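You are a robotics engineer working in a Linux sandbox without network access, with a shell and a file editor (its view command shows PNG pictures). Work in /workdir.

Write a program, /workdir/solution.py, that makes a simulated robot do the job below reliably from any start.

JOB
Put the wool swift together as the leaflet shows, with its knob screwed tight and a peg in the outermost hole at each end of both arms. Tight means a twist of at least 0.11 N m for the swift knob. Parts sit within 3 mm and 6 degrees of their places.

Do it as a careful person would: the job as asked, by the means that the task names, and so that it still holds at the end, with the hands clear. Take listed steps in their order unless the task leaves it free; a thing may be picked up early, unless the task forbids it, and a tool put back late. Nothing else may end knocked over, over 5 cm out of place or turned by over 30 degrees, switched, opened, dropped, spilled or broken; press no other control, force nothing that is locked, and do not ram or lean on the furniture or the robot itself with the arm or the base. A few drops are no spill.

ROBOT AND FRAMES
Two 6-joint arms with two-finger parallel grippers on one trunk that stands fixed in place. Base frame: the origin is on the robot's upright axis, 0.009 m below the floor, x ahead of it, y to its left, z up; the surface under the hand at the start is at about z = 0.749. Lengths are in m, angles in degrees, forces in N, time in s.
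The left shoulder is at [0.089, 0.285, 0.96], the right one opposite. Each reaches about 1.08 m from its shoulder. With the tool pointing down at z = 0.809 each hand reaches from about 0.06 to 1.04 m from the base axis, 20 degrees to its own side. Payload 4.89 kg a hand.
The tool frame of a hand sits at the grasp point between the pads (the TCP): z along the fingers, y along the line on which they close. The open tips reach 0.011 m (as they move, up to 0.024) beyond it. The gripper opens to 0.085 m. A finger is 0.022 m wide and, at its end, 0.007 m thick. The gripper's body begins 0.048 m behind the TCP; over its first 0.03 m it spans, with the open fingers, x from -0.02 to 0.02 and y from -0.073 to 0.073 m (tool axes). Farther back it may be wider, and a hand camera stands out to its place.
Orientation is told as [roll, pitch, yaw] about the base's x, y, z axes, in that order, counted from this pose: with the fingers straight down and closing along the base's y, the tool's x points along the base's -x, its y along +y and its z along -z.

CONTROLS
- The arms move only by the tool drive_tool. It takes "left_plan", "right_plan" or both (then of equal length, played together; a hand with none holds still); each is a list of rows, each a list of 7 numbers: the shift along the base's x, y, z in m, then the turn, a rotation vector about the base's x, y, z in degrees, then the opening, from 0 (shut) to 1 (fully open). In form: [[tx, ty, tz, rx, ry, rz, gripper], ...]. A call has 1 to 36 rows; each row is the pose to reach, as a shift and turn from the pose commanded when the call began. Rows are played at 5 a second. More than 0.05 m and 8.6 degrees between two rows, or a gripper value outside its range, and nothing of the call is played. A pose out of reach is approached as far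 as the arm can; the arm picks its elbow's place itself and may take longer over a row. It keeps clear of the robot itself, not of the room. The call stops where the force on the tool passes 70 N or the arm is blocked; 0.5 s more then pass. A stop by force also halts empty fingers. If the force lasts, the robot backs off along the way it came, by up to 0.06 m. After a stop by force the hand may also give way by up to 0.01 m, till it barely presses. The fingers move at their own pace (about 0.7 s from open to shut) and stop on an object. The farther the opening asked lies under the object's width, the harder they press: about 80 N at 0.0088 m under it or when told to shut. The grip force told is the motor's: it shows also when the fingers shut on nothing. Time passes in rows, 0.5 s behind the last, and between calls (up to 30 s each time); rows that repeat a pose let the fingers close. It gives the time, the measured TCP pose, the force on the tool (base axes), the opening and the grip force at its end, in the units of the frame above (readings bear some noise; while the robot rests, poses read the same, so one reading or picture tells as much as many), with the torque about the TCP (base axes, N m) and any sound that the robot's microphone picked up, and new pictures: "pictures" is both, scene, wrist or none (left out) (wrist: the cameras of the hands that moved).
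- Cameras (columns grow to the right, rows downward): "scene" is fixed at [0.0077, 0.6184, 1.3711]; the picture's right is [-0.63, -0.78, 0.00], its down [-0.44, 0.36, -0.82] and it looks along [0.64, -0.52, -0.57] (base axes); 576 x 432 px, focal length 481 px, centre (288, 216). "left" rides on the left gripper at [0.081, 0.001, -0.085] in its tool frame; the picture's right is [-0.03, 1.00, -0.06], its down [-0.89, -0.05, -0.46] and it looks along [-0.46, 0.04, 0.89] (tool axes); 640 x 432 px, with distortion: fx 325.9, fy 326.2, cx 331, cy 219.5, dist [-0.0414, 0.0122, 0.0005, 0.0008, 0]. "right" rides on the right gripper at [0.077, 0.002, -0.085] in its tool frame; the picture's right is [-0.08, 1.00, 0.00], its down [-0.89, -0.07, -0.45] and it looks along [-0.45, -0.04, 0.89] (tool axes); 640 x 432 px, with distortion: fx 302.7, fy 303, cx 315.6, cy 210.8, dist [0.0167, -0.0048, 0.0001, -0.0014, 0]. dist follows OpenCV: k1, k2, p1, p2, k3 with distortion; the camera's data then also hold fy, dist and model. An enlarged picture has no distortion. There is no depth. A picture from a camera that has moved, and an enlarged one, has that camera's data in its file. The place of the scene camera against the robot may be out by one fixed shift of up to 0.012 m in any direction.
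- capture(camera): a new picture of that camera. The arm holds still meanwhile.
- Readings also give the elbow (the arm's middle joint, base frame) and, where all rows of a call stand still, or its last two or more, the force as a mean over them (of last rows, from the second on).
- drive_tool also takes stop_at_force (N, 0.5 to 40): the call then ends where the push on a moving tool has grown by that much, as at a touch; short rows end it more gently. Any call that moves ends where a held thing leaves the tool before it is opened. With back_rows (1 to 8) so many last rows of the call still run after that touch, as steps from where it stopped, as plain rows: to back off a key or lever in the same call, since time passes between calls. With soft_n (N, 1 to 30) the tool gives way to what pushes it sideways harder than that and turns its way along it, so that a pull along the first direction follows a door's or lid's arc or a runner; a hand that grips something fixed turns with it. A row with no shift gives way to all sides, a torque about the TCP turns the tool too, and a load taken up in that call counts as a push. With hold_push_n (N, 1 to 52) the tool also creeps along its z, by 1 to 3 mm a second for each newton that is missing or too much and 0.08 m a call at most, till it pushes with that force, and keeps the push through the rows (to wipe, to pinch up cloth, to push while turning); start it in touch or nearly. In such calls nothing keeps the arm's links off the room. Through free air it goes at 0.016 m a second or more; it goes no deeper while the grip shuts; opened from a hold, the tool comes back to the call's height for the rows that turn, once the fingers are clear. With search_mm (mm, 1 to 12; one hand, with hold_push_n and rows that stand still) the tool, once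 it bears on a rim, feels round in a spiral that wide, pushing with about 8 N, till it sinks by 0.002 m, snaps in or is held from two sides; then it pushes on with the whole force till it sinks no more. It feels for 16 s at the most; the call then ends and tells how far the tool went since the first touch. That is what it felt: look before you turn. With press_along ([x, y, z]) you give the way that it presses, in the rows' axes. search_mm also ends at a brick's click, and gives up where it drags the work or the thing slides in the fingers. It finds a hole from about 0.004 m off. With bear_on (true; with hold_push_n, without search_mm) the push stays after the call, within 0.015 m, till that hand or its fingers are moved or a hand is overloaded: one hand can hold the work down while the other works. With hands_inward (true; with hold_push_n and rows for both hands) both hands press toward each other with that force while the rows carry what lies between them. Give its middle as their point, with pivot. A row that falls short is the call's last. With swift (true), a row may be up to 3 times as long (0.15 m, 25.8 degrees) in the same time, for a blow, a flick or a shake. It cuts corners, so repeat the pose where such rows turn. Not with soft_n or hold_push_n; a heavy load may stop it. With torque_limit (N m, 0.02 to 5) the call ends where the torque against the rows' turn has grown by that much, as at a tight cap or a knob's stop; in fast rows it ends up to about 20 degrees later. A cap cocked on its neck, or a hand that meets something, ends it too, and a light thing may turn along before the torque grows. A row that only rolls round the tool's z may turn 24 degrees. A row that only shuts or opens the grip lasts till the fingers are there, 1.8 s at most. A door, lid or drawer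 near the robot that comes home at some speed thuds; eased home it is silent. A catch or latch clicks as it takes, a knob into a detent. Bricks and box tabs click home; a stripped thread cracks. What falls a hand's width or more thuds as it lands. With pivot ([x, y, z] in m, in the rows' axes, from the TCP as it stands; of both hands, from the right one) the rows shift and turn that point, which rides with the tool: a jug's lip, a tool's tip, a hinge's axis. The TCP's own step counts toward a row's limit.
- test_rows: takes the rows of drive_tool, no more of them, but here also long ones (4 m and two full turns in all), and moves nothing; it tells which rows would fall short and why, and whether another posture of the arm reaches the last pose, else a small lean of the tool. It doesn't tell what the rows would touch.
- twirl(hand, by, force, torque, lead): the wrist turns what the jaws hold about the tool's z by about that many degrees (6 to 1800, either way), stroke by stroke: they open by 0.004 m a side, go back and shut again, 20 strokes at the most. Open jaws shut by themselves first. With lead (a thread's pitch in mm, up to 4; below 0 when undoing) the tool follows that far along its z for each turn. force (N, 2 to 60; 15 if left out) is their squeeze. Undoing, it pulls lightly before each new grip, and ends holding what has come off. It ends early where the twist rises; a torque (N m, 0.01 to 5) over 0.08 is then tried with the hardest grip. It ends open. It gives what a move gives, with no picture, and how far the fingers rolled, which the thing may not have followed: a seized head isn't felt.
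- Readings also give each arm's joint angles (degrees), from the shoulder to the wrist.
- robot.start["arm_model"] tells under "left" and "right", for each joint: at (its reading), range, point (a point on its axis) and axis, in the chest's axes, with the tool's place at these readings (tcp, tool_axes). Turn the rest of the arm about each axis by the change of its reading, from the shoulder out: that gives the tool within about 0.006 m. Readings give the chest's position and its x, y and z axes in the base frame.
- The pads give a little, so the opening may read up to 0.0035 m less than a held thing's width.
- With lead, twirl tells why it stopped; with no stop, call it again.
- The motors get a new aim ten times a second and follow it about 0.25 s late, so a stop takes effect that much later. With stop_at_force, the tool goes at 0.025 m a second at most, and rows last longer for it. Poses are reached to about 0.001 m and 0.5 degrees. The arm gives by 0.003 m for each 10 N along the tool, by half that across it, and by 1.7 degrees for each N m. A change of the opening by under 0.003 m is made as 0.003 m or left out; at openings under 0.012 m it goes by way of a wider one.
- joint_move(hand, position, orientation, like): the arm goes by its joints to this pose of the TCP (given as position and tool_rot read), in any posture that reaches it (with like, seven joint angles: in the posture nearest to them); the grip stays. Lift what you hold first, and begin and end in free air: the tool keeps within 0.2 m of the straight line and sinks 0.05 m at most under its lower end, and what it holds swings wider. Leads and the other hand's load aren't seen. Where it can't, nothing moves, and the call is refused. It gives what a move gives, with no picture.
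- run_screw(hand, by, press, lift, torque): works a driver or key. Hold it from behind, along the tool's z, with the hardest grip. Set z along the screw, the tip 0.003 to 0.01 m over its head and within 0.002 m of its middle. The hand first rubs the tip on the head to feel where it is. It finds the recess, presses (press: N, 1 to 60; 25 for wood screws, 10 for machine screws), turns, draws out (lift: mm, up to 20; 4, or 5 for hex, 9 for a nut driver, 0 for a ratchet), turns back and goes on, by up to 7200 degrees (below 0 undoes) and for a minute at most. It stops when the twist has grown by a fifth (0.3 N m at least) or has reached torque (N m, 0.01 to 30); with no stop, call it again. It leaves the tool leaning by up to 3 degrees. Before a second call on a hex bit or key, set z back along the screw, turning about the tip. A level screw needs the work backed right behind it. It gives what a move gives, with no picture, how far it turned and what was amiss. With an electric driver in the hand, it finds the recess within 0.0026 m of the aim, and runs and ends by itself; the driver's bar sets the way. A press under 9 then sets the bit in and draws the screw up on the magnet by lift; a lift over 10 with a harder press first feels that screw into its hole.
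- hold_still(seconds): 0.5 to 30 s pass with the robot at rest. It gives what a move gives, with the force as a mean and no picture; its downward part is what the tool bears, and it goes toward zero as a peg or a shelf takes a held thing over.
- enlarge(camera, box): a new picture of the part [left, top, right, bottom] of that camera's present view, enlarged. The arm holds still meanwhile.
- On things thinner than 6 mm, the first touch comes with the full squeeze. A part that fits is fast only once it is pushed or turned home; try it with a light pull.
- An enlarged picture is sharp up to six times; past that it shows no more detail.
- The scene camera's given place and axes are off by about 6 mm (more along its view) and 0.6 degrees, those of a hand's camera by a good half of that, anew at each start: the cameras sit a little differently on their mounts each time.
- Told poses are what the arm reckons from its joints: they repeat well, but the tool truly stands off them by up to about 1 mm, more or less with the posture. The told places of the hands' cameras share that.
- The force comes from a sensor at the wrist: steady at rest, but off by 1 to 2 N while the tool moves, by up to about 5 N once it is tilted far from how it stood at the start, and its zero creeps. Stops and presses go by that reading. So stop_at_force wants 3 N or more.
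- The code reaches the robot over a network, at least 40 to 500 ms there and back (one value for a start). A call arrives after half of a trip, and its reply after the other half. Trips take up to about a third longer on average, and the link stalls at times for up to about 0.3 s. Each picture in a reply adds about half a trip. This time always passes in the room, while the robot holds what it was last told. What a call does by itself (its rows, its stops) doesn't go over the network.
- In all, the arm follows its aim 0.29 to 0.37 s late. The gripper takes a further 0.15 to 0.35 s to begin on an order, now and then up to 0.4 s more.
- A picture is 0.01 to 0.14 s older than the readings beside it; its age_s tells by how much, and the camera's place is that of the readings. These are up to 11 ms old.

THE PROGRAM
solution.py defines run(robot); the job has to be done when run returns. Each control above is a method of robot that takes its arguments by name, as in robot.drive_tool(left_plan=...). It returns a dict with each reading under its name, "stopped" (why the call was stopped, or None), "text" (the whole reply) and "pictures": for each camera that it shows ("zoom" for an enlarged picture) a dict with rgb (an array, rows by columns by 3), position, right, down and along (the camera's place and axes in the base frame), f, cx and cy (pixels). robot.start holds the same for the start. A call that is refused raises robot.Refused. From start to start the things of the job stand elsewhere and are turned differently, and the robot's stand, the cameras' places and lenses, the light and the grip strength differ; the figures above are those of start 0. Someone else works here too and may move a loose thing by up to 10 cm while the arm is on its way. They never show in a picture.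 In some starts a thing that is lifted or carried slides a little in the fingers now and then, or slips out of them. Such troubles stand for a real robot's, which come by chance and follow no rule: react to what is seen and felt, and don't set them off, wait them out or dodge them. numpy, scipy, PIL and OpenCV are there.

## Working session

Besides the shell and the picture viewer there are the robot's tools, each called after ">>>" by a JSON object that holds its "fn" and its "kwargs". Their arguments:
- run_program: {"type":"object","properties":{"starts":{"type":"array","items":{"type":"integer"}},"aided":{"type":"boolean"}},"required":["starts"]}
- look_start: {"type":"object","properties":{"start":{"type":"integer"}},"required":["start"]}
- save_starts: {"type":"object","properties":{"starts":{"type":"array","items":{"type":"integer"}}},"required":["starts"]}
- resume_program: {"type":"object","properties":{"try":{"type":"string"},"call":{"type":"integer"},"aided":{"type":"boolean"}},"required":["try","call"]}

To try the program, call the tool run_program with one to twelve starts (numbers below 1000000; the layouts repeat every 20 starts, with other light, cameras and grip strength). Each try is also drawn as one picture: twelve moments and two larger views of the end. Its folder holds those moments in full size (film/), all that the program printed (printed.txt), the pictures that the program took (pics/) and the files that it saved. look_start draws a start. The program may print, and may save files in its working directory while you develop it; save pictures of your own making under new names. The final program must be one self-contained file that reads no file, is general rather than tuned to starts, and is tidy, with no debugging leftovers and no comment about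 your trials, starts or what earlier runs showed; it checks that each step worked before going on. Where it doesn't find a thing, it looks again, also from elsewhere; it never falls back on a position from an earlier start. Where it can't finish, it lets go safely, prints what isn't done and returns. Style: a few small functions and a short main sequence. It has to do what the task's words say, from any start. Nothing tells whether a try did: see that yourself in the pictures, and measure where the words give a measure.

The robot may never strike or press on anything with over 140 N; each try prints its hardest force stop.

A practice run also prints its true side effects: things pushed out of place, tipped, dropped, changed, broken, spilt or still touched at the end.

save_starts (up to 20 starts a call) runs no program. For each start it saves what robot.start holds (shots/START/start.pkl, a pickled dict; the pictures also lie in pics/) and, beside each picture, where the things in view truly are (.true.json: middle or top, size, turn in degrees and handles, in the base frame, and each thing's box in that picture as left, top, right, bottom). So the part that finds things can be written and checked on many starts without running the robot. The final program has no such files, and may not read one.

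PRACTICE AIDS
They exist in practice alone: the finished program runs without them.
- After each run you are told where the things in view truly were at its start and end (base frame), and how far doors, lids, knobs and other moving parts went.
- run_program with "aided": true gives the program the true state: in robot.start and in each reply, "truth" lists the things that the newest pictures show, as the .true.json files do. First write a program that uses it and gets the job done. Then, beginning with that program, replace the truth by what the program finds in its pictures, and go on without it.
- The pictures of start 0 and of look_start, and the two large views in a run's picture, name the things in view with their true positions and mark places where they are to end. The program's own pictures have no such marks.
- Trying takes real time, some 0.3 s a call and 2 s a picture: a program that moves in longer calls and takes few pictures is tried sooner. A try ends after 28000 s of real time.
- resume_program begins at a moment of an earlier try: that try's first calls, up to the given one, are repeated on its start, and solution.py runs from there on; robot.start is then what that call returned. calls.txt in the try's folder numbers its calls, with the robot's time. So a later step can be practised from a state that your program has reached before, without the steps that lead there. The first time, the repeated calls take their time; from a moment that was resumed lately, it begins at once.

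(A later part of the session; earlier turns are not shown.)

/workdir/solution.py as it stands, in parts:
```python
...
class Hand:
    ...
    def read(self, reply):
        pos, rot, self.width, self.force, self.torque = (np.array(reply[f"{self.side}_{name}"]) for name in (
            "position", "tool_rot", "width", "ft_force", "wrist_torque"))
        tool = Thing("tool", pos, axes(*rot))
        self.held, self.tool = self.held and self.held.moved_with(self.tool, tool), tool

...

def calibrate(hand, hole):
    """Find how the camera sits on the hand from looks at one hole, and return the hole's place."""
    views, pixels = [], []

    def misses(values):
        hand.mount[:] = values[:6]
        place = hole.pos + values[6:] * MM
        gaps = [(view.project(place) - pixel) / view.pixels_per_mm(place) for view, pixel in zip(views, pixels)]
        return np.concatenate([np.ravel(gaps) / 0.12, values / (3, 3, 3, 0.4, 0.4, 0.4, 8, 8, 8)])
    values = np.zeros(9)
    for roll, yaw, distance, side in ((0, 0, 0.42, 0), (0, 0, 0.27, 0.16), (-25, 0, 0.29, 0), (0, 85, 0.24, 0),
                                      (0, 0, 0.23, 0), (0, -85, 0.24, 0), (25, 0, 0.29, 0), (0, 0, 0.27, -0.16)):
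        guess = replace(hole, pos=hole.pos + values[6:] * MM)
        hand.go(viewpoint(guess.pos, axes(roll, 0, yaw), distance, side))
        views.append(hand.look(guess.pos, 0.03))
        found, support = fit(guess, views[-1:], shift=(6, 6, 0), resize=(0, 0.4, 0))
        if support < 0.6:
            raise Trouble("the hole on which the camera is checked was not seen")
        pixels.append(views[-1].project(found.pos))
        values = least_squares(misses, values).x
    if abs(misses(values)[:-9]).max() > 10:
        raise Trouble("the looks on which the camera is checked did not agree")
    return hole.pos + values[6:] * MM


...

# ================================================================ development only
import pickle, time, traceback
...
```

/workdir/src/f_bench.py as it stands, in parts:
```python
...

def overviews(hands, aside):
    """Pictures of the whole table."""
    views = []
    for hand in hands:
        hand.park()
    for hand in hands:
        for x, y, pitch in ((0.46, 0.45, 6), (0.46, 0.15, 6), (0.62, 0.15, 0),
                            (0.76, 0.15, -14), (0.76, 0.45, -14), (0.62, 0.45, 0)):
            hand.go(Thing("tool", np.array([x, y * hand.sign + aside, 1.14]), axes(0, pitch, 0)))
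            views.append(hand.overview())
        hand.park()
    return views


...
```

View /workdir/work/o.png

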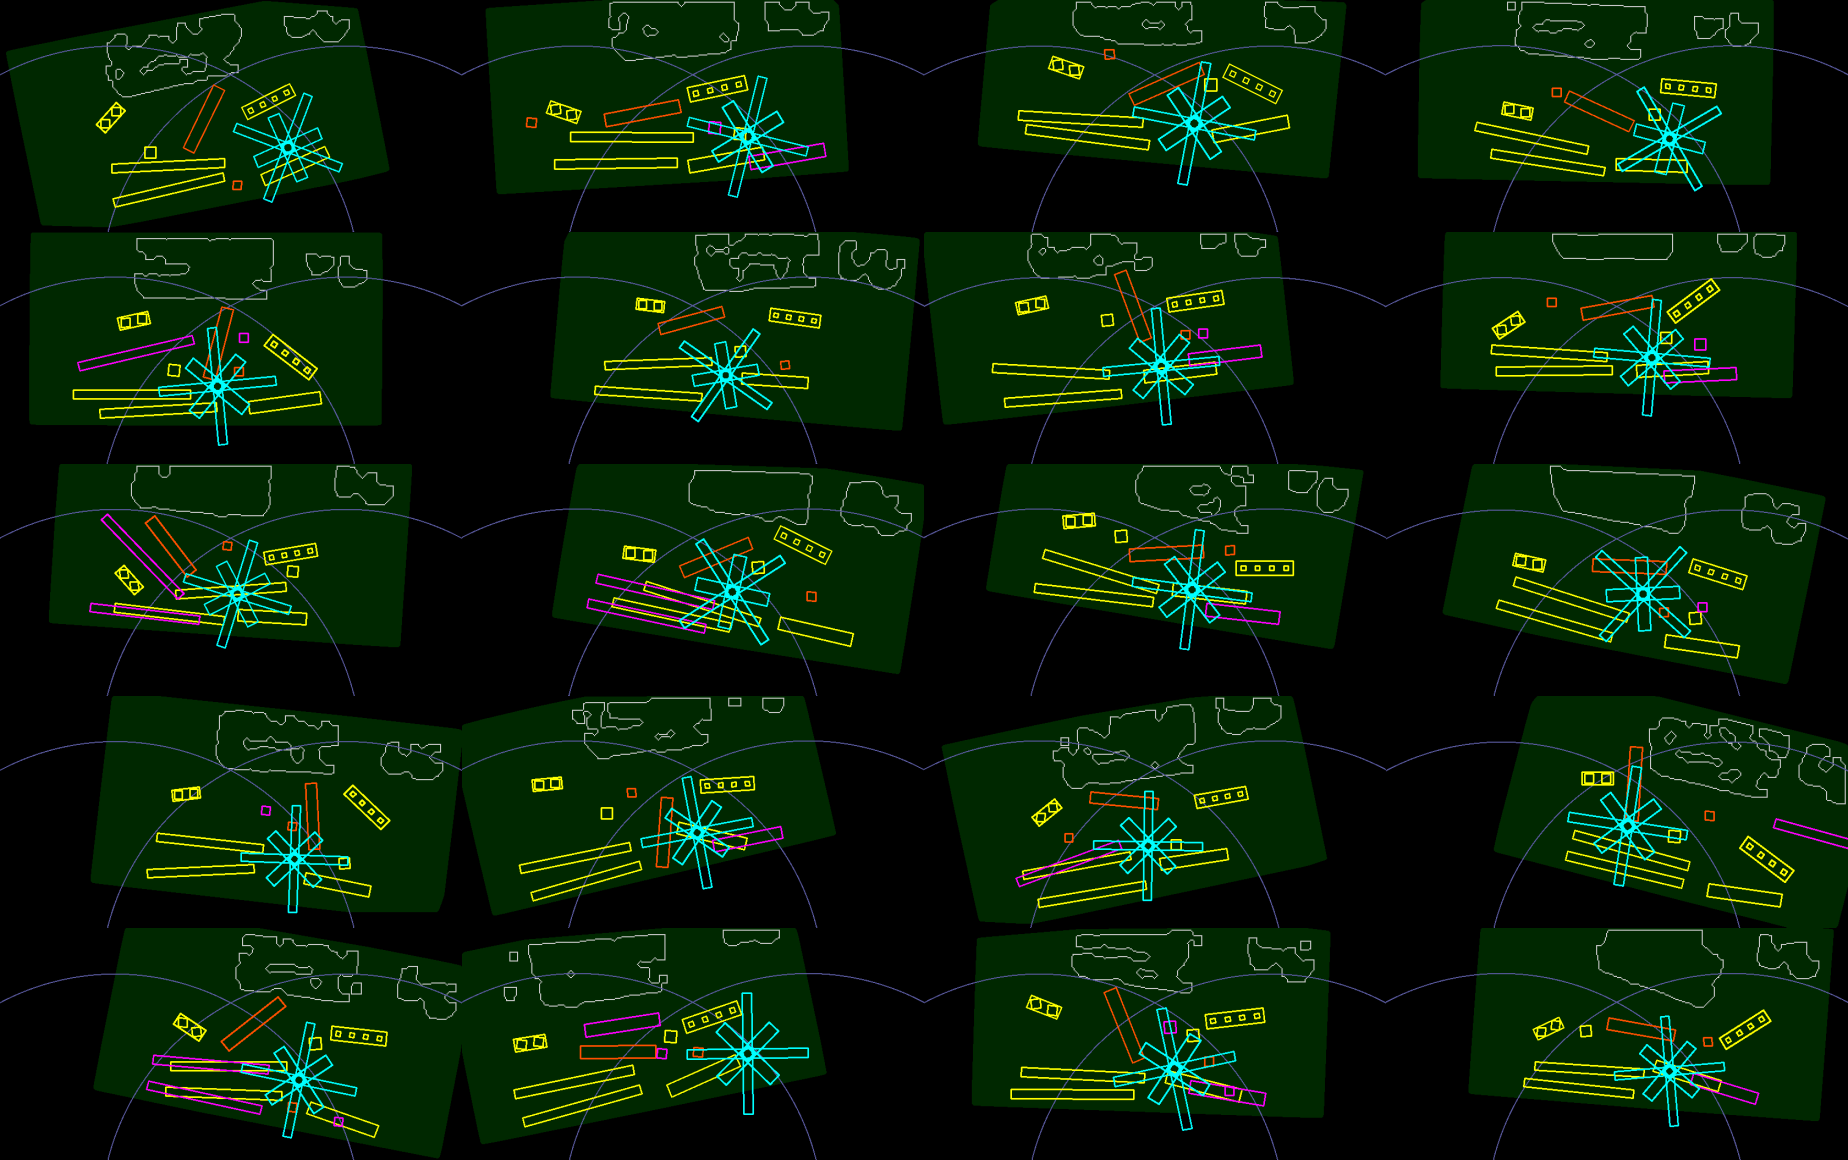

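```bash
cd /workdir && python - <<'E'
s=open('runs/016_start31/solution.py').read()
a=s.index('def overviews') if 'def overviews' in s else s.index('def run')
print(s[s.index('def calibrate'):s.index('# ================================================================ dev')][1400:])
E
echo ------; for r in 008 009 010; do echo "== $r"; sed -n '/^def run/,$p' runs/${r}_start0/solution.py | head -70; done
```

```text
   views = []
    for hand in hands:
        hand.park()
    for hand in hands:
        for x, y, pitch in ((0.46, 0.45, 6), (0.46, 0.15, 6), (0.62, 0.15, 0), (0.76, 0.15, -14), (0.76, 0.45, -14), (0.62, 0.45, 0)):
            hand.go(Thing("tool", np.array([x, y * hand.sign + shift, 1.14]), axes(0, pitch, 0)))
            views.append(hand.overview())
        hand.park()
    return views

def run(robot):
    hands = [Hand(robot, "left"), Hand(robot, "right")]
    views = survey_views(hands)
    m = TableMap(views, parts_level(views) - 0.012)
    arms = [m.find("upper arm", [])]; arms.append(m.find("upper arm", arms))
    holes = [arm.placed(np.array([end * 0.452 * arm.size[0], 0, 0])) for arm in arms for end in (-1, 1)]
    tops = []
    for hand in hands:
        hole = min(holes, key=lambda h: abs(span(h - hand.shoulder) - 0.6))
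        tops.append(calibrate(hand, Thing.at("hole", hole))[2]); hand.park()
    print("level", m.z, np.array(tops) - 0.016)
    m = TableMap(views, np.mean(tops) - 0.016); th = []
    for k in ['upper arm','upper arm','cross foot','cross foot','peg block','washer','washer','spacer','knob']:
        th.append(m.find(k, th).raised(0.015 * (k == 'washer')))
    block = th.pop(4)
    th += [Thing.at("peg", block.placed(np.array([f * block.size[0], 0, 0.093])), block.yaw + 30) for f in (-0.375, 0.125)]
    for t in sorted(th, key=lambda t: t.pos[1]):
        hand, other = sorted(hands, key=lambda h: -h.spare_reach(t.pos))
        other.park()
        if abs(wrap(t.yaw - hand.easy_yaw(t.pos))) > 90: t = t.turned(180)
        vs = []
        d = m.z + 0.165 + 0.085 - t.pos[2]
        for side in (-1, 1):
            hand.go(viewpoint(t.pos, t.rot, d, side * 0.28 * d))
            vs.append(hand.look(t.pos - t.size[2] / 2 * UP, 0.05 if t.kind in BARS else 0.035))
        for kind in (FEET if t.kind in FEET else ARMS if t.kind in ARMS else [t.kind]):
            fit(replace(t, kind=kind), vs, shift=(5, 4, 3), turn=(0, 0, 1.5 if kind in BARS else 15 * (kind == "knob")), resize=(0, 0.05 * SIZES[kind][1], 0.05 * SIZES[kind][2]))
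    for hand in hands: hand.park()



------
== 008
def run(robot):
    L=Hand(robot,'left'); R=Hand(robot,'right'); w=W(robot)
    def show():
        w.get('x')
        print([[(t['centre'],t['yaw'],t['tilt']) for t in w.get(n,False)][0] for n in ('swift spindle foot','swift arm','swift knob')])
    def roll(a,step,**kw):
        n=int(np.ceil(abs(a)/step))
        return R.upd(robot.drive_tool(right_plan=[[0,0,0,0,0,a*(i+1)/n,R.open] for i in range(n)],**kw))
    R.go(R.p-0.025*Z,step=0.002,stop_at_force=4); R.say('touch'); show()
    a=-150
    for i in range(10):
        y0=R.r['right_joint angles'][6]
        r=roll(a,20,hold_push_n=10,torque_limit=0.1); R.say('turn %.0f'%(r['right_joint angles'][6]-y0)); show()
        if r['stopped']: break
        R.go(open=0.045/0.085,settle=1); R.say('open')
        roll(300,23); R.go(open=0,settle=2); R.say('shut'); a=-300
    print(r['text'][:400])
    for i in range(22):
        y0=R.r['right_joint angles'][6]
        r=roll(-5,2.5,hold_push_n=30); print(r['right_joint angles'][6],R.p,R.f,R.tq,R.w,{k:v for k,v in r.items() if not k.startswith(('left','right','chest')) and k not in('text','time_s','truth','pictures')})
        if i%4==0: show()
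== 009
def run(robot):
    import sys
    out=open('log.txt','w'); old=sys.stdout; sys.stdout=out
    L=Hand(robot,'left'); R=Hand(robot,'right'); w=W(robot)
    def show():
        w.get('x')
        print([[(t['centre'],t['yaw'],t['tilt']) for t in w.get(n,False)][0] for n in ('swift spindle foot','swift arm','swift knob')])
    def roll(a,step,**kw):
        n=int(np.ceil(abs(a)/step))
        return R.upd(robot.drive_tool(right_plan=[[0,0,0,0,0,a*(i+1)/n,R.open] for i in range(n)],**kw))
    R.go(R.p-0.025*Z,step=0.002,stop_at_force=4); R.say('touch'); show()
    a=-150
    for i in range(10):
        y0=R.r['right_joint angles'][6]
        r=roll(a,8.4,hold_push_n=20,torque_limit=0.08); R.say('turn %.0f'%(r['right_joint angles'][6]-y0)); show()
        if i==0: print(r['text'][-500:])
        p=R.p.copy()
        R.go(p+0.005*Z); R.say('unload')
        R.go(open=0.045/0.085,settle=1)
        roll(150-R.yaw,23); R.say('back'); R.go(p,ori(150)); R.go(open=0,settle=2); R.say('shut'); a=-300
        if r['stopped']: break
    print(r['stopped'])
    for i in range(36):
        r=roll(-3,1.5,hold_push_n=45); print(R.yaw,R.p,R.f,R.tq,R.w,{k:v for k,v in r.items() if not k.startswith(('left','right','chest')) and k not in('text','time_s','truth','pictures')})
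        if i%6==0: show()
    sys.stdout=old
== 010
def run(robot):
    import sys
    out=open('log.txt','w'); old=sys.stdout; sys.stdout=out
    L=Hand(robot,'left'); R=Hand(robot,'right'); w=W(robot); ims=[]
    def show():
        w.get('x')
        print([[(t['centre'],t['yaw'],t['tilt']) for t in w.tr if t['name']==n] for n in ('swift arm','swift peg')])
    def snap(P,h): ims.append(cv2.resize(R.zoom(P,h)['rgb'],(640,432))[::-1,::-1])
    snap(R.p-0.025*Z,0.025)
    travel(R,np.array([0.448,-0.024,0.7785]),0); release(R,0.032)
    pegs=[[0.72, -0.071],[0.742, -0.115]]
    for k,a in enumerate([145,235]):
        pick(R,np.array([*pegs[k],0.863-0.012]),-64+180*k,0.017)
        snap(R.p-0.045*Z,0.035); snap(R.p-0.088*Z,0.012)
        arm=[t for t in w.get('swift arm') if abs(wrap(t['yaw']-a,180))<20][0]; a+=wrap(arm['yaw']-a,180)
        P=np.array([*arm['centre'][:2],0.822])+0.1885*u(a)
        yaw=wrap(a,180)
        travel(R,P+(0.095+0.03)*Z,yaw)
        z=R.zoom(P,0.02); ims.append(cv2.resize(z['rgb'],(640,432))[::-1,::-1])
        R.go(P+0.098*Z); R.go(P+0.078*Z,step=0.001,stop_at_force=3); R.say('down'); show()
        if R.p[2]>P[2]+0.088:
            R.go(settle=2,hold_push_n=4,search_mm=5); R.say('search'); print(R.r['text'][-400:]); show()
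        R.go(settle=6,hold_push_n=4); R.say('push'); show()
        R.go(R.p+0.002*Z); release(R,0.017); show()
    Image.fromarray(np.vstack([np.hstack(ims[:2]),np.hstack(ims[2:4])])).save('z.png')
    sys.stdout=old; out.close()
```

```bash
cd /workdir && for r in 009 010; do echo "== $r"; cut -c1-190 runs/${r}_start0/printed.txt | (head -14; echo ...; tail -26); done
```

```text
== 009
...
== 010
...
```

```bash
cd /workdir && for r in 009 010; do echo "== $r"; cut -c1-200 runs/${r}_start0/log.txt | head -62; done
```

```text
== 009
touch right t 247.4 p [0.6861 0.0995 0.8657] rot [-0.2, -0.1, 0.3] F [0.3 0.5 0.3] T [-0.01  0.05  0.03] w 0.03 g 80.2 stop stopped in row 10 (right hand): the force on the tool changed by as mu
[([0.686, 0.099, 0.794], 10.0, 0), ([0.686, 0.099, 0.814], -35.0, 0), ([0.686, 0.1, 0.847], -113.0, 0)]
turn 145 right t 252.0 p [0.6863 0.0994 0.8651] rot [0.1, 0.0, -145.0] F [-5.2 -1.2 18.2] T [-0.12  0.12  0.03] w 0.03 g 79.8 stop 
[([0.686, 0.1, 0.794], 10.0, 0), ([0.686, 0.099, 0.814], -35.0, 0), ([0.686, 0.1, 0.847], 102.0, 0)]
 [-0.12, 0.12, 0.03]
right_width: 0.03
right_finger_force: 79.8
right_joint angles: [30.2, 51.0, 0.0, 57.0, 108.0, 90.1, 175.2]
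right_elbow: [0.3423, -0.2481, 1.2282]
right hand out of reach, approached as far as the arm can: row 18 (row 18: joint 6 at its end (1 is at the shoulder); short by 0.0 m and 4.0 degrees)
right joints allow a turn about the tool's z of: [0.0, -350.0]
chest position: [-0.0005, -0.0003, 0.9599]
chest axes: [[1.0, 0.0, 0.0006], [0.0, 1.0, 0.0001], [-0.0006, -0.0001, 1.0]]
unload right t 253.5 p [0.6863 0.0994 0.8651] rot [0.0, 0.0, -145.1] F [-4.2 -0.4 11.3] T [-0.05  0.04  0.02] w 0.03 g 80.0 stop 
back right t 258.8 p [0.6866 0.0998 0.8598] rot [-0.2, -0.2, 149.6] F [-0.1  0.3  0.1] T [-0.04 -0.01  0.  ] w 0.0448 g 0.0 stop 
shut right t 261.9 p [0.6855 0.0996 0.8648] rot [0.1, 0.3, 149.9] F [-0.2  1.3 -0.5] T [ 0.06 -0.05  0.01] w 0.032 g 79.5 stop 
turn 295 right t 269.9 p [0.6856 0.0985 0.8635] rot [0.1, 0.3, -145.1] F [-5.5 -2.3 20.2] T [-0.14  0.17  0.01] w 0.032 g 79.8 stop 
[([0.686, 0.099, 0.794], 10.0, 0), ([0.686, 0.099, 0.814], -35.0, 0), ([0.686, 0.099, 0.846], 167.0, 0)]
unload right t 271.3 p [0.6858 0.0985 0.8635] rot [0.0, 0.3, -145.1] F [-5.1  0.  10.8] T [-0.05  0.05  0.  ] w 0.032 g 80.1 stop 
back right t 276.7 p [0.6857 0.0989 0.8577] rot [0.2, -0.2, 149.4] F [ 0.   0.1 -0.2] T [-0.01  0.    0.01] w 0.0448 g 0.2 stop 
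shut right t 279.9 p [0.6859 0.0988 0.8635] rot [-0.3, 0.3, 150.1] F [-0.1  0.8 -0.6] T [-0.02 -0.03  0.  ] w 0.03 g 79.8 stop 
turn 295 right t 287.9 p [0.6858 0.0983 0.8626] rot [-0.2, 0.3, -145.3] F [-5.6 -0.5 20.6] T [-0.23  0.26  0.03] w 0.03 g 79.8 stop 
[([0.686, 0.099, 0.794], 10.0, 0), ([0.686, 0.099, 0.814], -35.0, 0), ([0.686, 0.099, 0.845], -123.0, 0)]
unload right t 289.3 p [0.6858 0.0983 0.8626] rot [-0.2, 0.3, -145.3] F [-3.8  0.1 11.1] T [-0.09  0.16  0.02] w 0.03 g 80.4 stop 
back right t 294.7 p [0.686  0.0986 0.8571] rot [0.1, 0.3, 149.8] F [ 0.2 -0.1  0.1] T [0.03 0.03 0.01] w 0.0448 g 0.2 stop 
shut right t 298.1 p [0.6862 0.0986 0.862 ] rot [-0.1, -0.2, 149.7] F [ 0.   0.8 -0.1] T [-0.05  0.02 -0.01] w 0.0324 g 79.3 stop 
turn 295 right t 307.6 p [0.686  0.0989 0.861 ] rot [-0.1, 0.2, -145.1] F [-2.4  0.  19.5] T [-0.3   0.06  0.02] w 0.0324 g 79.8 stop 
[([0.686, 0.099, 0.794], 10.0, 0), ([0.686, 0.099, 0.814], -35.0, 0), ([0.686, 0.099, 0.844], -57.0, 0)]
unload right t 309.1 p [0.6861 0.0987 0.861 ] rot [-0.2, 0.2, -145.1] F [-0.8  0.9 10.8] T [-0.2  -0.03  0.02] w 0.0324 g 79.4 stop 
back right t 314.4 p [0.6858 0.0986 0.8556] rot [-0.2, -0.1, 149.5] F [ 0.2  0.1 -0.3] T [0.   0.02 0.  ] w 0.0448 g 0.1 stop 
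shut right t 317.8 p [0.6859 0.0989 0.8607] rot [-0.2, -0.1, 149.9] F [ 0.3  0.4 -0.4] T [0.   0.04 0.  ] w 0.03 g 79.8 stop 
turn 295 right t 325.8 p [0.6861 0.0984 0.8596] rot [0.0, -0.1, -145.2] F [-5.3 -0.5 18.1] T [-0.16  0.18  0.02] w 0.03 g 79.2 stop 
[([0.686, 0.099, 0.794], 10.0, 0), ([0.686, 0.099, 0.814], -35.0, 0), ([0.686, 0.099, 0.843], 13.0, 0)]
unload right t 327.2 p [0.6862 0.0984 0.8596] rot [0.0, -0.1, -145.2] F [-3.2  0.9  9.1] T [-0.11  0.12  0.02] w 0.03 g 79.2 stop 
back right t 332.6 p [0.6855 0.0989 0.854 ] rot [0.0, 0.0, 149.6] F [ 0.1  0.2 -0.3] T [-0.02  0.01  0.01] w 0.0448 g 0.1 stop 
shut right t 335.8 p [0.6866 0.0981 0.8597] rot [0.0, 0.0, 149.8] F [-0.3  0.5 -0.5] T [ 0.01 -0.07  0.  ] w 0.0324 g 79.1 stop 
turn 295 right t 343.7 p [0.6866 0.099  0.8584] rot [0.0, 0.3, -145.0] F [-4.2  0.7 19.5] T [-0.25  0.01  0.03] w 0.0324 g 79.6 stop 
[([0.686, 0.099, 0.794], 10.0, 0), ([0.686, 0.099, 0.814], -35.0, 0), ([0.686, 0.099, 0.842], 78.0, 0)]
unload right t 345.1 p [0.6867 0.0986 0.8585] rot [-0.1, 0.4, -145.1] F [-2.6  1.8 10.7] T [-0.12 -0.09  0.02] w 0.0324 g 79.5 stop 
back right t 350.4 p [0.6864 0.0981 0.8515] rot [0.0, 0.1, 149.6] F [ 0.3  0.4 -0.3] T [-0.04  0.01  0.  ] w 0.0448 g 0.1 stop 
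shut right t 353.8 p [0.6862 0.0996 0.859 ] rot [0.1, 0.1, 149.9] F [-0.2  0.2 -0.9] T [ 0.   -0.03 -0.01] w 0.03 g 75.7 stop 
turn 295 right t 363.4 p [0.6862 0.0991 0.8582] rot [-0.1, 0.2, -145.4] F [-6.7 -1.5 20.2] T [-0.29  0.06  0.02] w 0.03 g 74.7 stop 
[([0.687, 0.099, 0.794], 10.0, 0), ([0.686, 0.099, 0.814], -35.0, 0), ([0.687, 0.099, 0.841], 148.0, 0)]
unload right t 364.8 p [0.6862 0.0991 0.8582] rot [-0.1, 0.2, -145.4] F [-4.5  0.3 10.7] T [-0.28  0.    0.01] w 0.03 g 75.5 stop 
back right t 370.1 p [0.6868 0.0995 0.8524] rot [0.1, -0.3, 149.8] F [ 0.2  0.4 -0.3] T [-0.04  0.02 -0.01] w 0.0448 g 0.1 stop 
shut right t 373.6 p [0.6858 0.0985 0.8587] rot [-0.3, 0.3, 149.7] F [0.  1.  0.1] T [-0.09 -0.01 -0.02] w 0.0324 g 79.3 stop 
turn 295 right t 384.7 p [0.6858 0.0982 0.8577] rot [-0.2, 0.1, -145.3] F [-6.5 -1.3 20.3] T [-0.21  0.24  0.02] w 0.0324 g 79.8 stop 
[([0.686, 0.099, 0.794], 10.0, 0), ([0.686, 0.099, 0.814], -35.0, 0), ([0.686, 0.099, 0.84], -147.0, 0)]
unload right t 386.1 p [0.686  0.0982 0.8577] rot [-0.2, 0.1, -145.3] F [-4.5  0.  10.7] T [-0.11  0.1   0.01] w 0.0324 g 79.8 stop 
back right t 391.5 p [0.6858 0.0987 0.8519] rot [-0.1, 0.2, 149.6] F [ 0.3  0.3 -0.4] T [-0.03  0.03  0.01] w 0.0448 g 0.0 stop 
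shut right t 394.7 p [0.686  0.0982 0.8583] rot [-0.2, 0.1, 149.9] F [1.2 1.8 0.3] T [ 0.01 -0.06 -0.01] w 0.0296 g 75.6 stop 
turn 238 right t 402.2 p [0.6862 0.0985 0.8574] rot [-0.1, 0.1, -88.6] F [-0.1  0.7  0.2] T [-0.09 -0.04 -0.05] w 0.0296 g 75.6 stop stopped in row 31 (right hand): the torque grew by the amount asked
[([0.686, 0.099, 0.794], 16.0, 0), ([0.686, 0.099, 0.814], -32.0, 0), ([0.686, 0.099, 0.839], -21.0, 0)]
unload right t 403.6 p [0.6862 0.0991 0.8599] rot [-0.1, 0.1, -88.3] F [ 0.   0.2 -6. ] T [-0.03 -0.01  0.01] w 0.0296 g 75.7 stop 
back right t 408.6 p [0.6862 0.0988 0.8618] rot [0.1, 0.1, 149.9] F [ 0.2  0.7 -0.1] T [-0.09  0.02  0.  ] w 0.0448 g 0.1 stop 
shut right t 411.8 p [0.6864 0.0992 0.8581] rot [-0.3, 0.1, 150.1] F [0.5 0.5 0.4] T [-0.02  0.05 -0.01] w 0.032 g 79.7 stop 
stopped in row 31 (right hand): the torque grew by the amount asked; the commanded pose is now the measured one
147.6 [0.6865 0.0993 0.8581] [-1.8 -0.1 21.8] [-0.19  0.15  0.13] 0.032 {'stopped': None}
[([0.687, 0.099, 0.794], 16.0, 0), ([0.686, 0.099, 0.814], -32.0, 0), ([0.687, 0.099, 0.839], -23.0, 0)]
143.9 [0.6869 0.0989 0.854 ] [-4.2 -1.4 32.4] [-0.22  0.12 -0.07] 0.03 {'stopped': None}
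141.3 [0.6869 0.0989 0.8537] [-7.4 -4.5 44.2] [-0.23  0.22  0.11] 0.03 {'stopped': None}
138.3 [0.687  0.0989 0.8535] [-8.2 -4.1 44.4] [-0.26  0.16  0.12] 0.0296 {'stopped': None}
== 010
open right t 254.6 p [ 0.4486 -0.0249  0.7793] rot [0.4, 0.0, 0.2] F [-0.4  0.9  0.8] T [-0.13 -0.05  0.  ] w 0.0456 g 0.1 stop 
at grasp right t 264.8 p [ 0.7204 -0.0704  0.851 ] rot [-0.1, -0.2, -64.1] F [-0.1  0.2  0. ] T [-0.01 -0.03  0.02] w 0.0388 g 0.0 stop 
closed right t 267.4 p [ 0.7203 -0.0705  0.8513] rot [0.4, 0.0, -64.1] F [-0.4  0.3  0.5] T [-0.02 -0.1   0.01] w 0.0156 g 79.4 stop 
lifted right t 269.6 p [ 0.7201 -0.0705  0.8912] rot [0.3, 0.0, -64.1] F [-0.1  0.6 -1.3] T [-0.07 -0.01 -0.01] w 0.0156 g 79.5 stop 
down right t 282.0 p [0.5316 0.2094 0.9005] rot [0.5, -0.2, -34.9] F [0.3 0.1 0.1] T [-0.01  0.03  0.01] w 0.0156 g 79.3 stop 
[[([0.686, 0.101, 0.816], -34.0, 5), ([0.686, 0.101, 0.815], 55.0, 175)], [([0.532, 0.209, 0.859], 102.0, 1), ([0.742, -0.115, 0.81], 171.0, 0), ([0.763, -0.159, 0.81], 30.0, 0), ([0.785, -0.202, 0.81
push right t 284.4 p [0.5317 0.2092 0.8918] rot [0.5, -0.3, -34.9] F [0.2 0.4 1.1] T [-0.06 -0.01  0.  ] w 0.0156 g 79.4 stop 
[[([0.686, 0.101, 0.816], -35.0, 8), ([0.686, 0.101, 0.816], 55.0, 172)], [([0.532, 0.209, 0.851], 102.0, 1), ([0.742, -0.115, 0.81], 171.0, 0), ([0.763, -0.159, 0.81], 30.0, 0), ([0.785, -0.202, 0.81
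open right t 287.8 p [0.5319 0.2094 0.893 ] rot [0.5, -0.2, -34.9] F [ 0.5  0.5 -0.2] T [-0.06  0.06 -0.02] w 0.0308 g 0.0 stop 
[[([0.686, 0.1, 0.814], -35.0, 0), ([0.686, 0.1, 0.814], 55.0, 180)], [([0.576, 0.176, 0.83], 54.0, 89), ([0.742, -0.115, 0.81], 171.0, 0), ([0.763, -0.159, 0.81], 30.0, 0), ([0.785, -0.202, 0.81], -3
at grasp right t 299.9 p [ 0.7419 -0.1149  0.8515] rot [0.0, 0.0, 116.1] F [-0.3  0.2  0.1] T [-0.02 -0.05  0.02] w 0.0388 g 0.0 stop 
closed right t 302.3 p [ 0.7419 -0.1149  0.8516] rot [0.0, 0.0, 116.1] F [-0.6  0.5  0.2] T [-0.06 -0.09  0.01] w 0.0159 g 80.0 stop 
lifted right t 304.4 p [ 0.742  -0.1149  0.8912] rot [0.0, 0.0, 116.1] F [ 0.3  0.4 -0.5] T [-0.05  0.04 -0.02] w 0.0159 g 79.3 stop 
down right t 316.9 p [ 0.5785 -0.0544  0.9001] rot [0.0, -0.4, 54.5] F [ 0.  -0.2  0.2] T [ 0.05 -0.02  0.01] w 0.0159 g 80.0 stop 
[[([0.686, 0.1, 0.814], -35.0, 0), ([0.686, 0.1, 0.815], 55.0, 175)], [([0.575, 0.176, 0.83], 55.0, 89), ([0.579, -0.054, 0.859], 109.0, 0), ([0.763, -0.159, 0.81], 30.0, 0), ([0.785, -0.202, 0.81], -
push right t 319.4 p [ 0.5786 -0.0546  0.8926] rot [0.0, -0.4, 54.5] F [0.1 0.3 1.5] T [ 0.   -0.03  0.03] w 0.0159 g 79.3 stop 
[[([0.686, 0.1, 0.814], -35.0, 1), ([0.686, 0.1, 0.816], 55.0, 172)], [([0.572, 0.171, 0.83], -142.0, 89), ([0.579, -0.054, 0.851], 109.0, 0), ([0.763, -0.159, 0.81], 30.0, 0), ([0.785, -0.202, 0.81],
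open right t 323.0 p [ 0.5785 -0.0545  0.8937] rot [0.0, -0.3, 54.5] F [ 0.   0.4 -0.1] T [-0.03 -0.02  0.01] w 0.0316 g 0.0 stop 
[[([0.686, 0.1, 0.814], -35.0, 0), ([0.686, 0.1, 0.814], 55.0, 180)], [([0.525, 0.137, 0.757], -125.0, 89), ([0.561, 0.022, 0.757], -50.0, 89), ([0.763, -0.159, 0.81], 30.0, 0), ([0.785, -0.202, 0.81]
```

```bash
cd /workdir && sed -n '/^def run/,$p' runs/007_start0/solution.py | head -40; cut -c1-330 runs/007_start0/printed.txt | head -60
```

```text
def run(robot):
    L=Hand(robot,'left'); R=Hand(robot,'right'); w=W(robot)
    def show():
        w.get('x')
        for n in ('swift spindle foot','swift arm','swift knob'): print([(t['centre'],t['yaw'],t['tilt'],t['foot_top_z']) for t in w.get(n,False)])
    def extra(r): print({k:v for k,v in r.items() if not k.startswith(('left','right','chest')) and k not in('text','time_s','truth','pictures')})
    R.go(R.p-0.025*Z,step=0.002,stop_at_force=4); R.say('touch'); show()
    R.go(settle=3,hold_push_n=5); R.say('push'); extra(R.r)
    for i in range(4):
        r=R.upd(robot.twirl(hand='right',by=720,lead=1.25,torque=0.16)); R.say('twirl'); extra(r); show()
        if r['stopped']: break
    print(r['text'])
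touch right t 247.4 p [0.6861 0.0994 0.8656] rot [-0.2, -0.1, 0.2] F [0.3 0.5 0.3] T [0.   0.05 0.03] w 0.03 g 79.3 stop stopped in row 10 (right hand): the force on the tool changed by as mu
[([0.686, 0.099, 0.794], 10.0, 0, [0.749, 0.839])]
[([0.686, 0.099, 0.814], -35.0, 0, [0.806, 0.822]), ([0.686, 0.099, 0.814], 55.0, 180, [0.806, 0.822])]
[([0.686, 0.1, 0.847], -113.0, 0, [0.837, 0.858])]
push right t 249.2 p [0.6862 0.0993 0.8656] rot [-0.1, -0.1, 0.2] F [-0.3 -0.2  4.4] T [0.01 0.1  0.03] w 0.03 g 79.7 stop 
{'stopped': None}
twirl right t 302.2 p [0.6862 0.0994 0.8644] rot [-0.8, -0.6, -0.1] F [ 0.2  0.2 -0.3] T [-0.03  0.02 -0.01] w 0.0448 g 0.1 stop 
{'stopped': None, 'fingers rolled': 720.0, 'strokes': 6}
[([0.686, 0.099, 0.794], 9.0, 0, [0.749, 0.839])]
[([0.686, 0.099, 0.814], -35.0, 0, [0.806, 0.822]), ([0.686, 0.099, 0.814], 55.0, 180, [0.806, 0.822])]
[([0.686, 0.099, 0.845], -113.0, 0, [0.834, 0.856])]
twirl right t 358.8 p [0.6844 0.099  0.8632] rot [-0.8, -0.5, 0.1] F [ 0.   0.3 -0.2] T [-0.03  0.    0.  ] w 0.0448 g 0.0 stop 
{'stopped': None, 'fingers rolled': 720.0, 'strokes': 6}
[([0.685, 0.099, 0.794], 8.0, 0, [0.749, 0.839])]
[([0.685, 0.099, 0.814], -36.0, 0, [0.806, 0.822]), ([0.685, 0.099, 0.814], 54.0, 180, [0.806, 0.822])]
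[([0.685, 0.099, 0.843], -113.0, 0, [0.832, 0.853])]
twirl right t 415.3 p [0.6839 0.0976 0.8612] rot [-0.9, -0.5, -0.3] F [-0.1  0.8 -0.3] T [-0.08 -0.03  0.  ] w 0.0448 g 0.0 stop 
{'stopped': None, 'fingers rolled': 720.0, 'strokes': 6}
[([0.683, 0.097, 0.794], 6.0, 0, [0.749, 0.839])]
[([0.684, 0.097, 0.814], -38.0, 0, [0.806, 0.822]), ([0.684, 0.097, 0.814], 52.0, 180, [0.806, 0.822])]
[([0.683, 0.097, 0.84], -113.0, 0, [0.829, 0.851])]
twirl right t 472.3 p [0.682  0.0975 0.8616] rot [-0.8, -0.5, 0.1] F [0.2 0.3 0. ] T [-0.03  0.01  0.01] w 0.0448 g 0.1 stop 
{'stopped': None, 'fingers rolled': 720.0, 'strokes': 6}
[([0.682, 0.098, 0.794], -64.0, 0, [0.749, 0.839])]
[([0.681, 0.098, 0.814], -57.0, 0, [0.806, 0.822]), ([0.681, 0.098, 0.814], 34.0, 179, [0.804, 0.824])]
[([0.682, 0.097, 0.839], -112.0, 0, [0.828, 0.85])]
time_s: 472.3
left_position: [0.5005, 0.5498, 1.0503]
left_tool_rot: [0.1, 0.3, 0.0]
left_ft_force: [0.7, -0.5, 0.2]
left_mean force: [0.98, -0.51, 0.25]
left_wrist_torque: [0.05, 0.09, 0.0]
left_width: 0.0444
left_finger_force: 0.1
left_joint angles: [-33.3, -5.6, 0.0, 108.9, 103.1, 90.2, -33.2]
left_elbow: [0.0287, 0.3919, 1.3831]
right_position: [0.682, 0.0975, 0.8616]
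right_tool_rot: [-0.8, -0.5, 0.1]
right_ft_force: [0.2, 0.3, 0.0]
right_mean force: [0.06, 0.37, 0.68]
right_wrist_torque: [-0.03, 0.01, 0.01]
right_width: 0.0448
right_finger_force: 0.1
right_joint angles: [30.5, 50.5, 0.0, 58.4, 108.9, 91.0, 30.4]
right_elbow: [0.3391, -0.2471, 1.231]
chest position: [-0.0, -0.0002, 0.9599]
chest axes: [[1.0, 0.0, 0.0], [0.0, 1.0, 0.0], [0.0, 0.0, 1.0]]
fingers rolled: 720.0
strokes: 6
```

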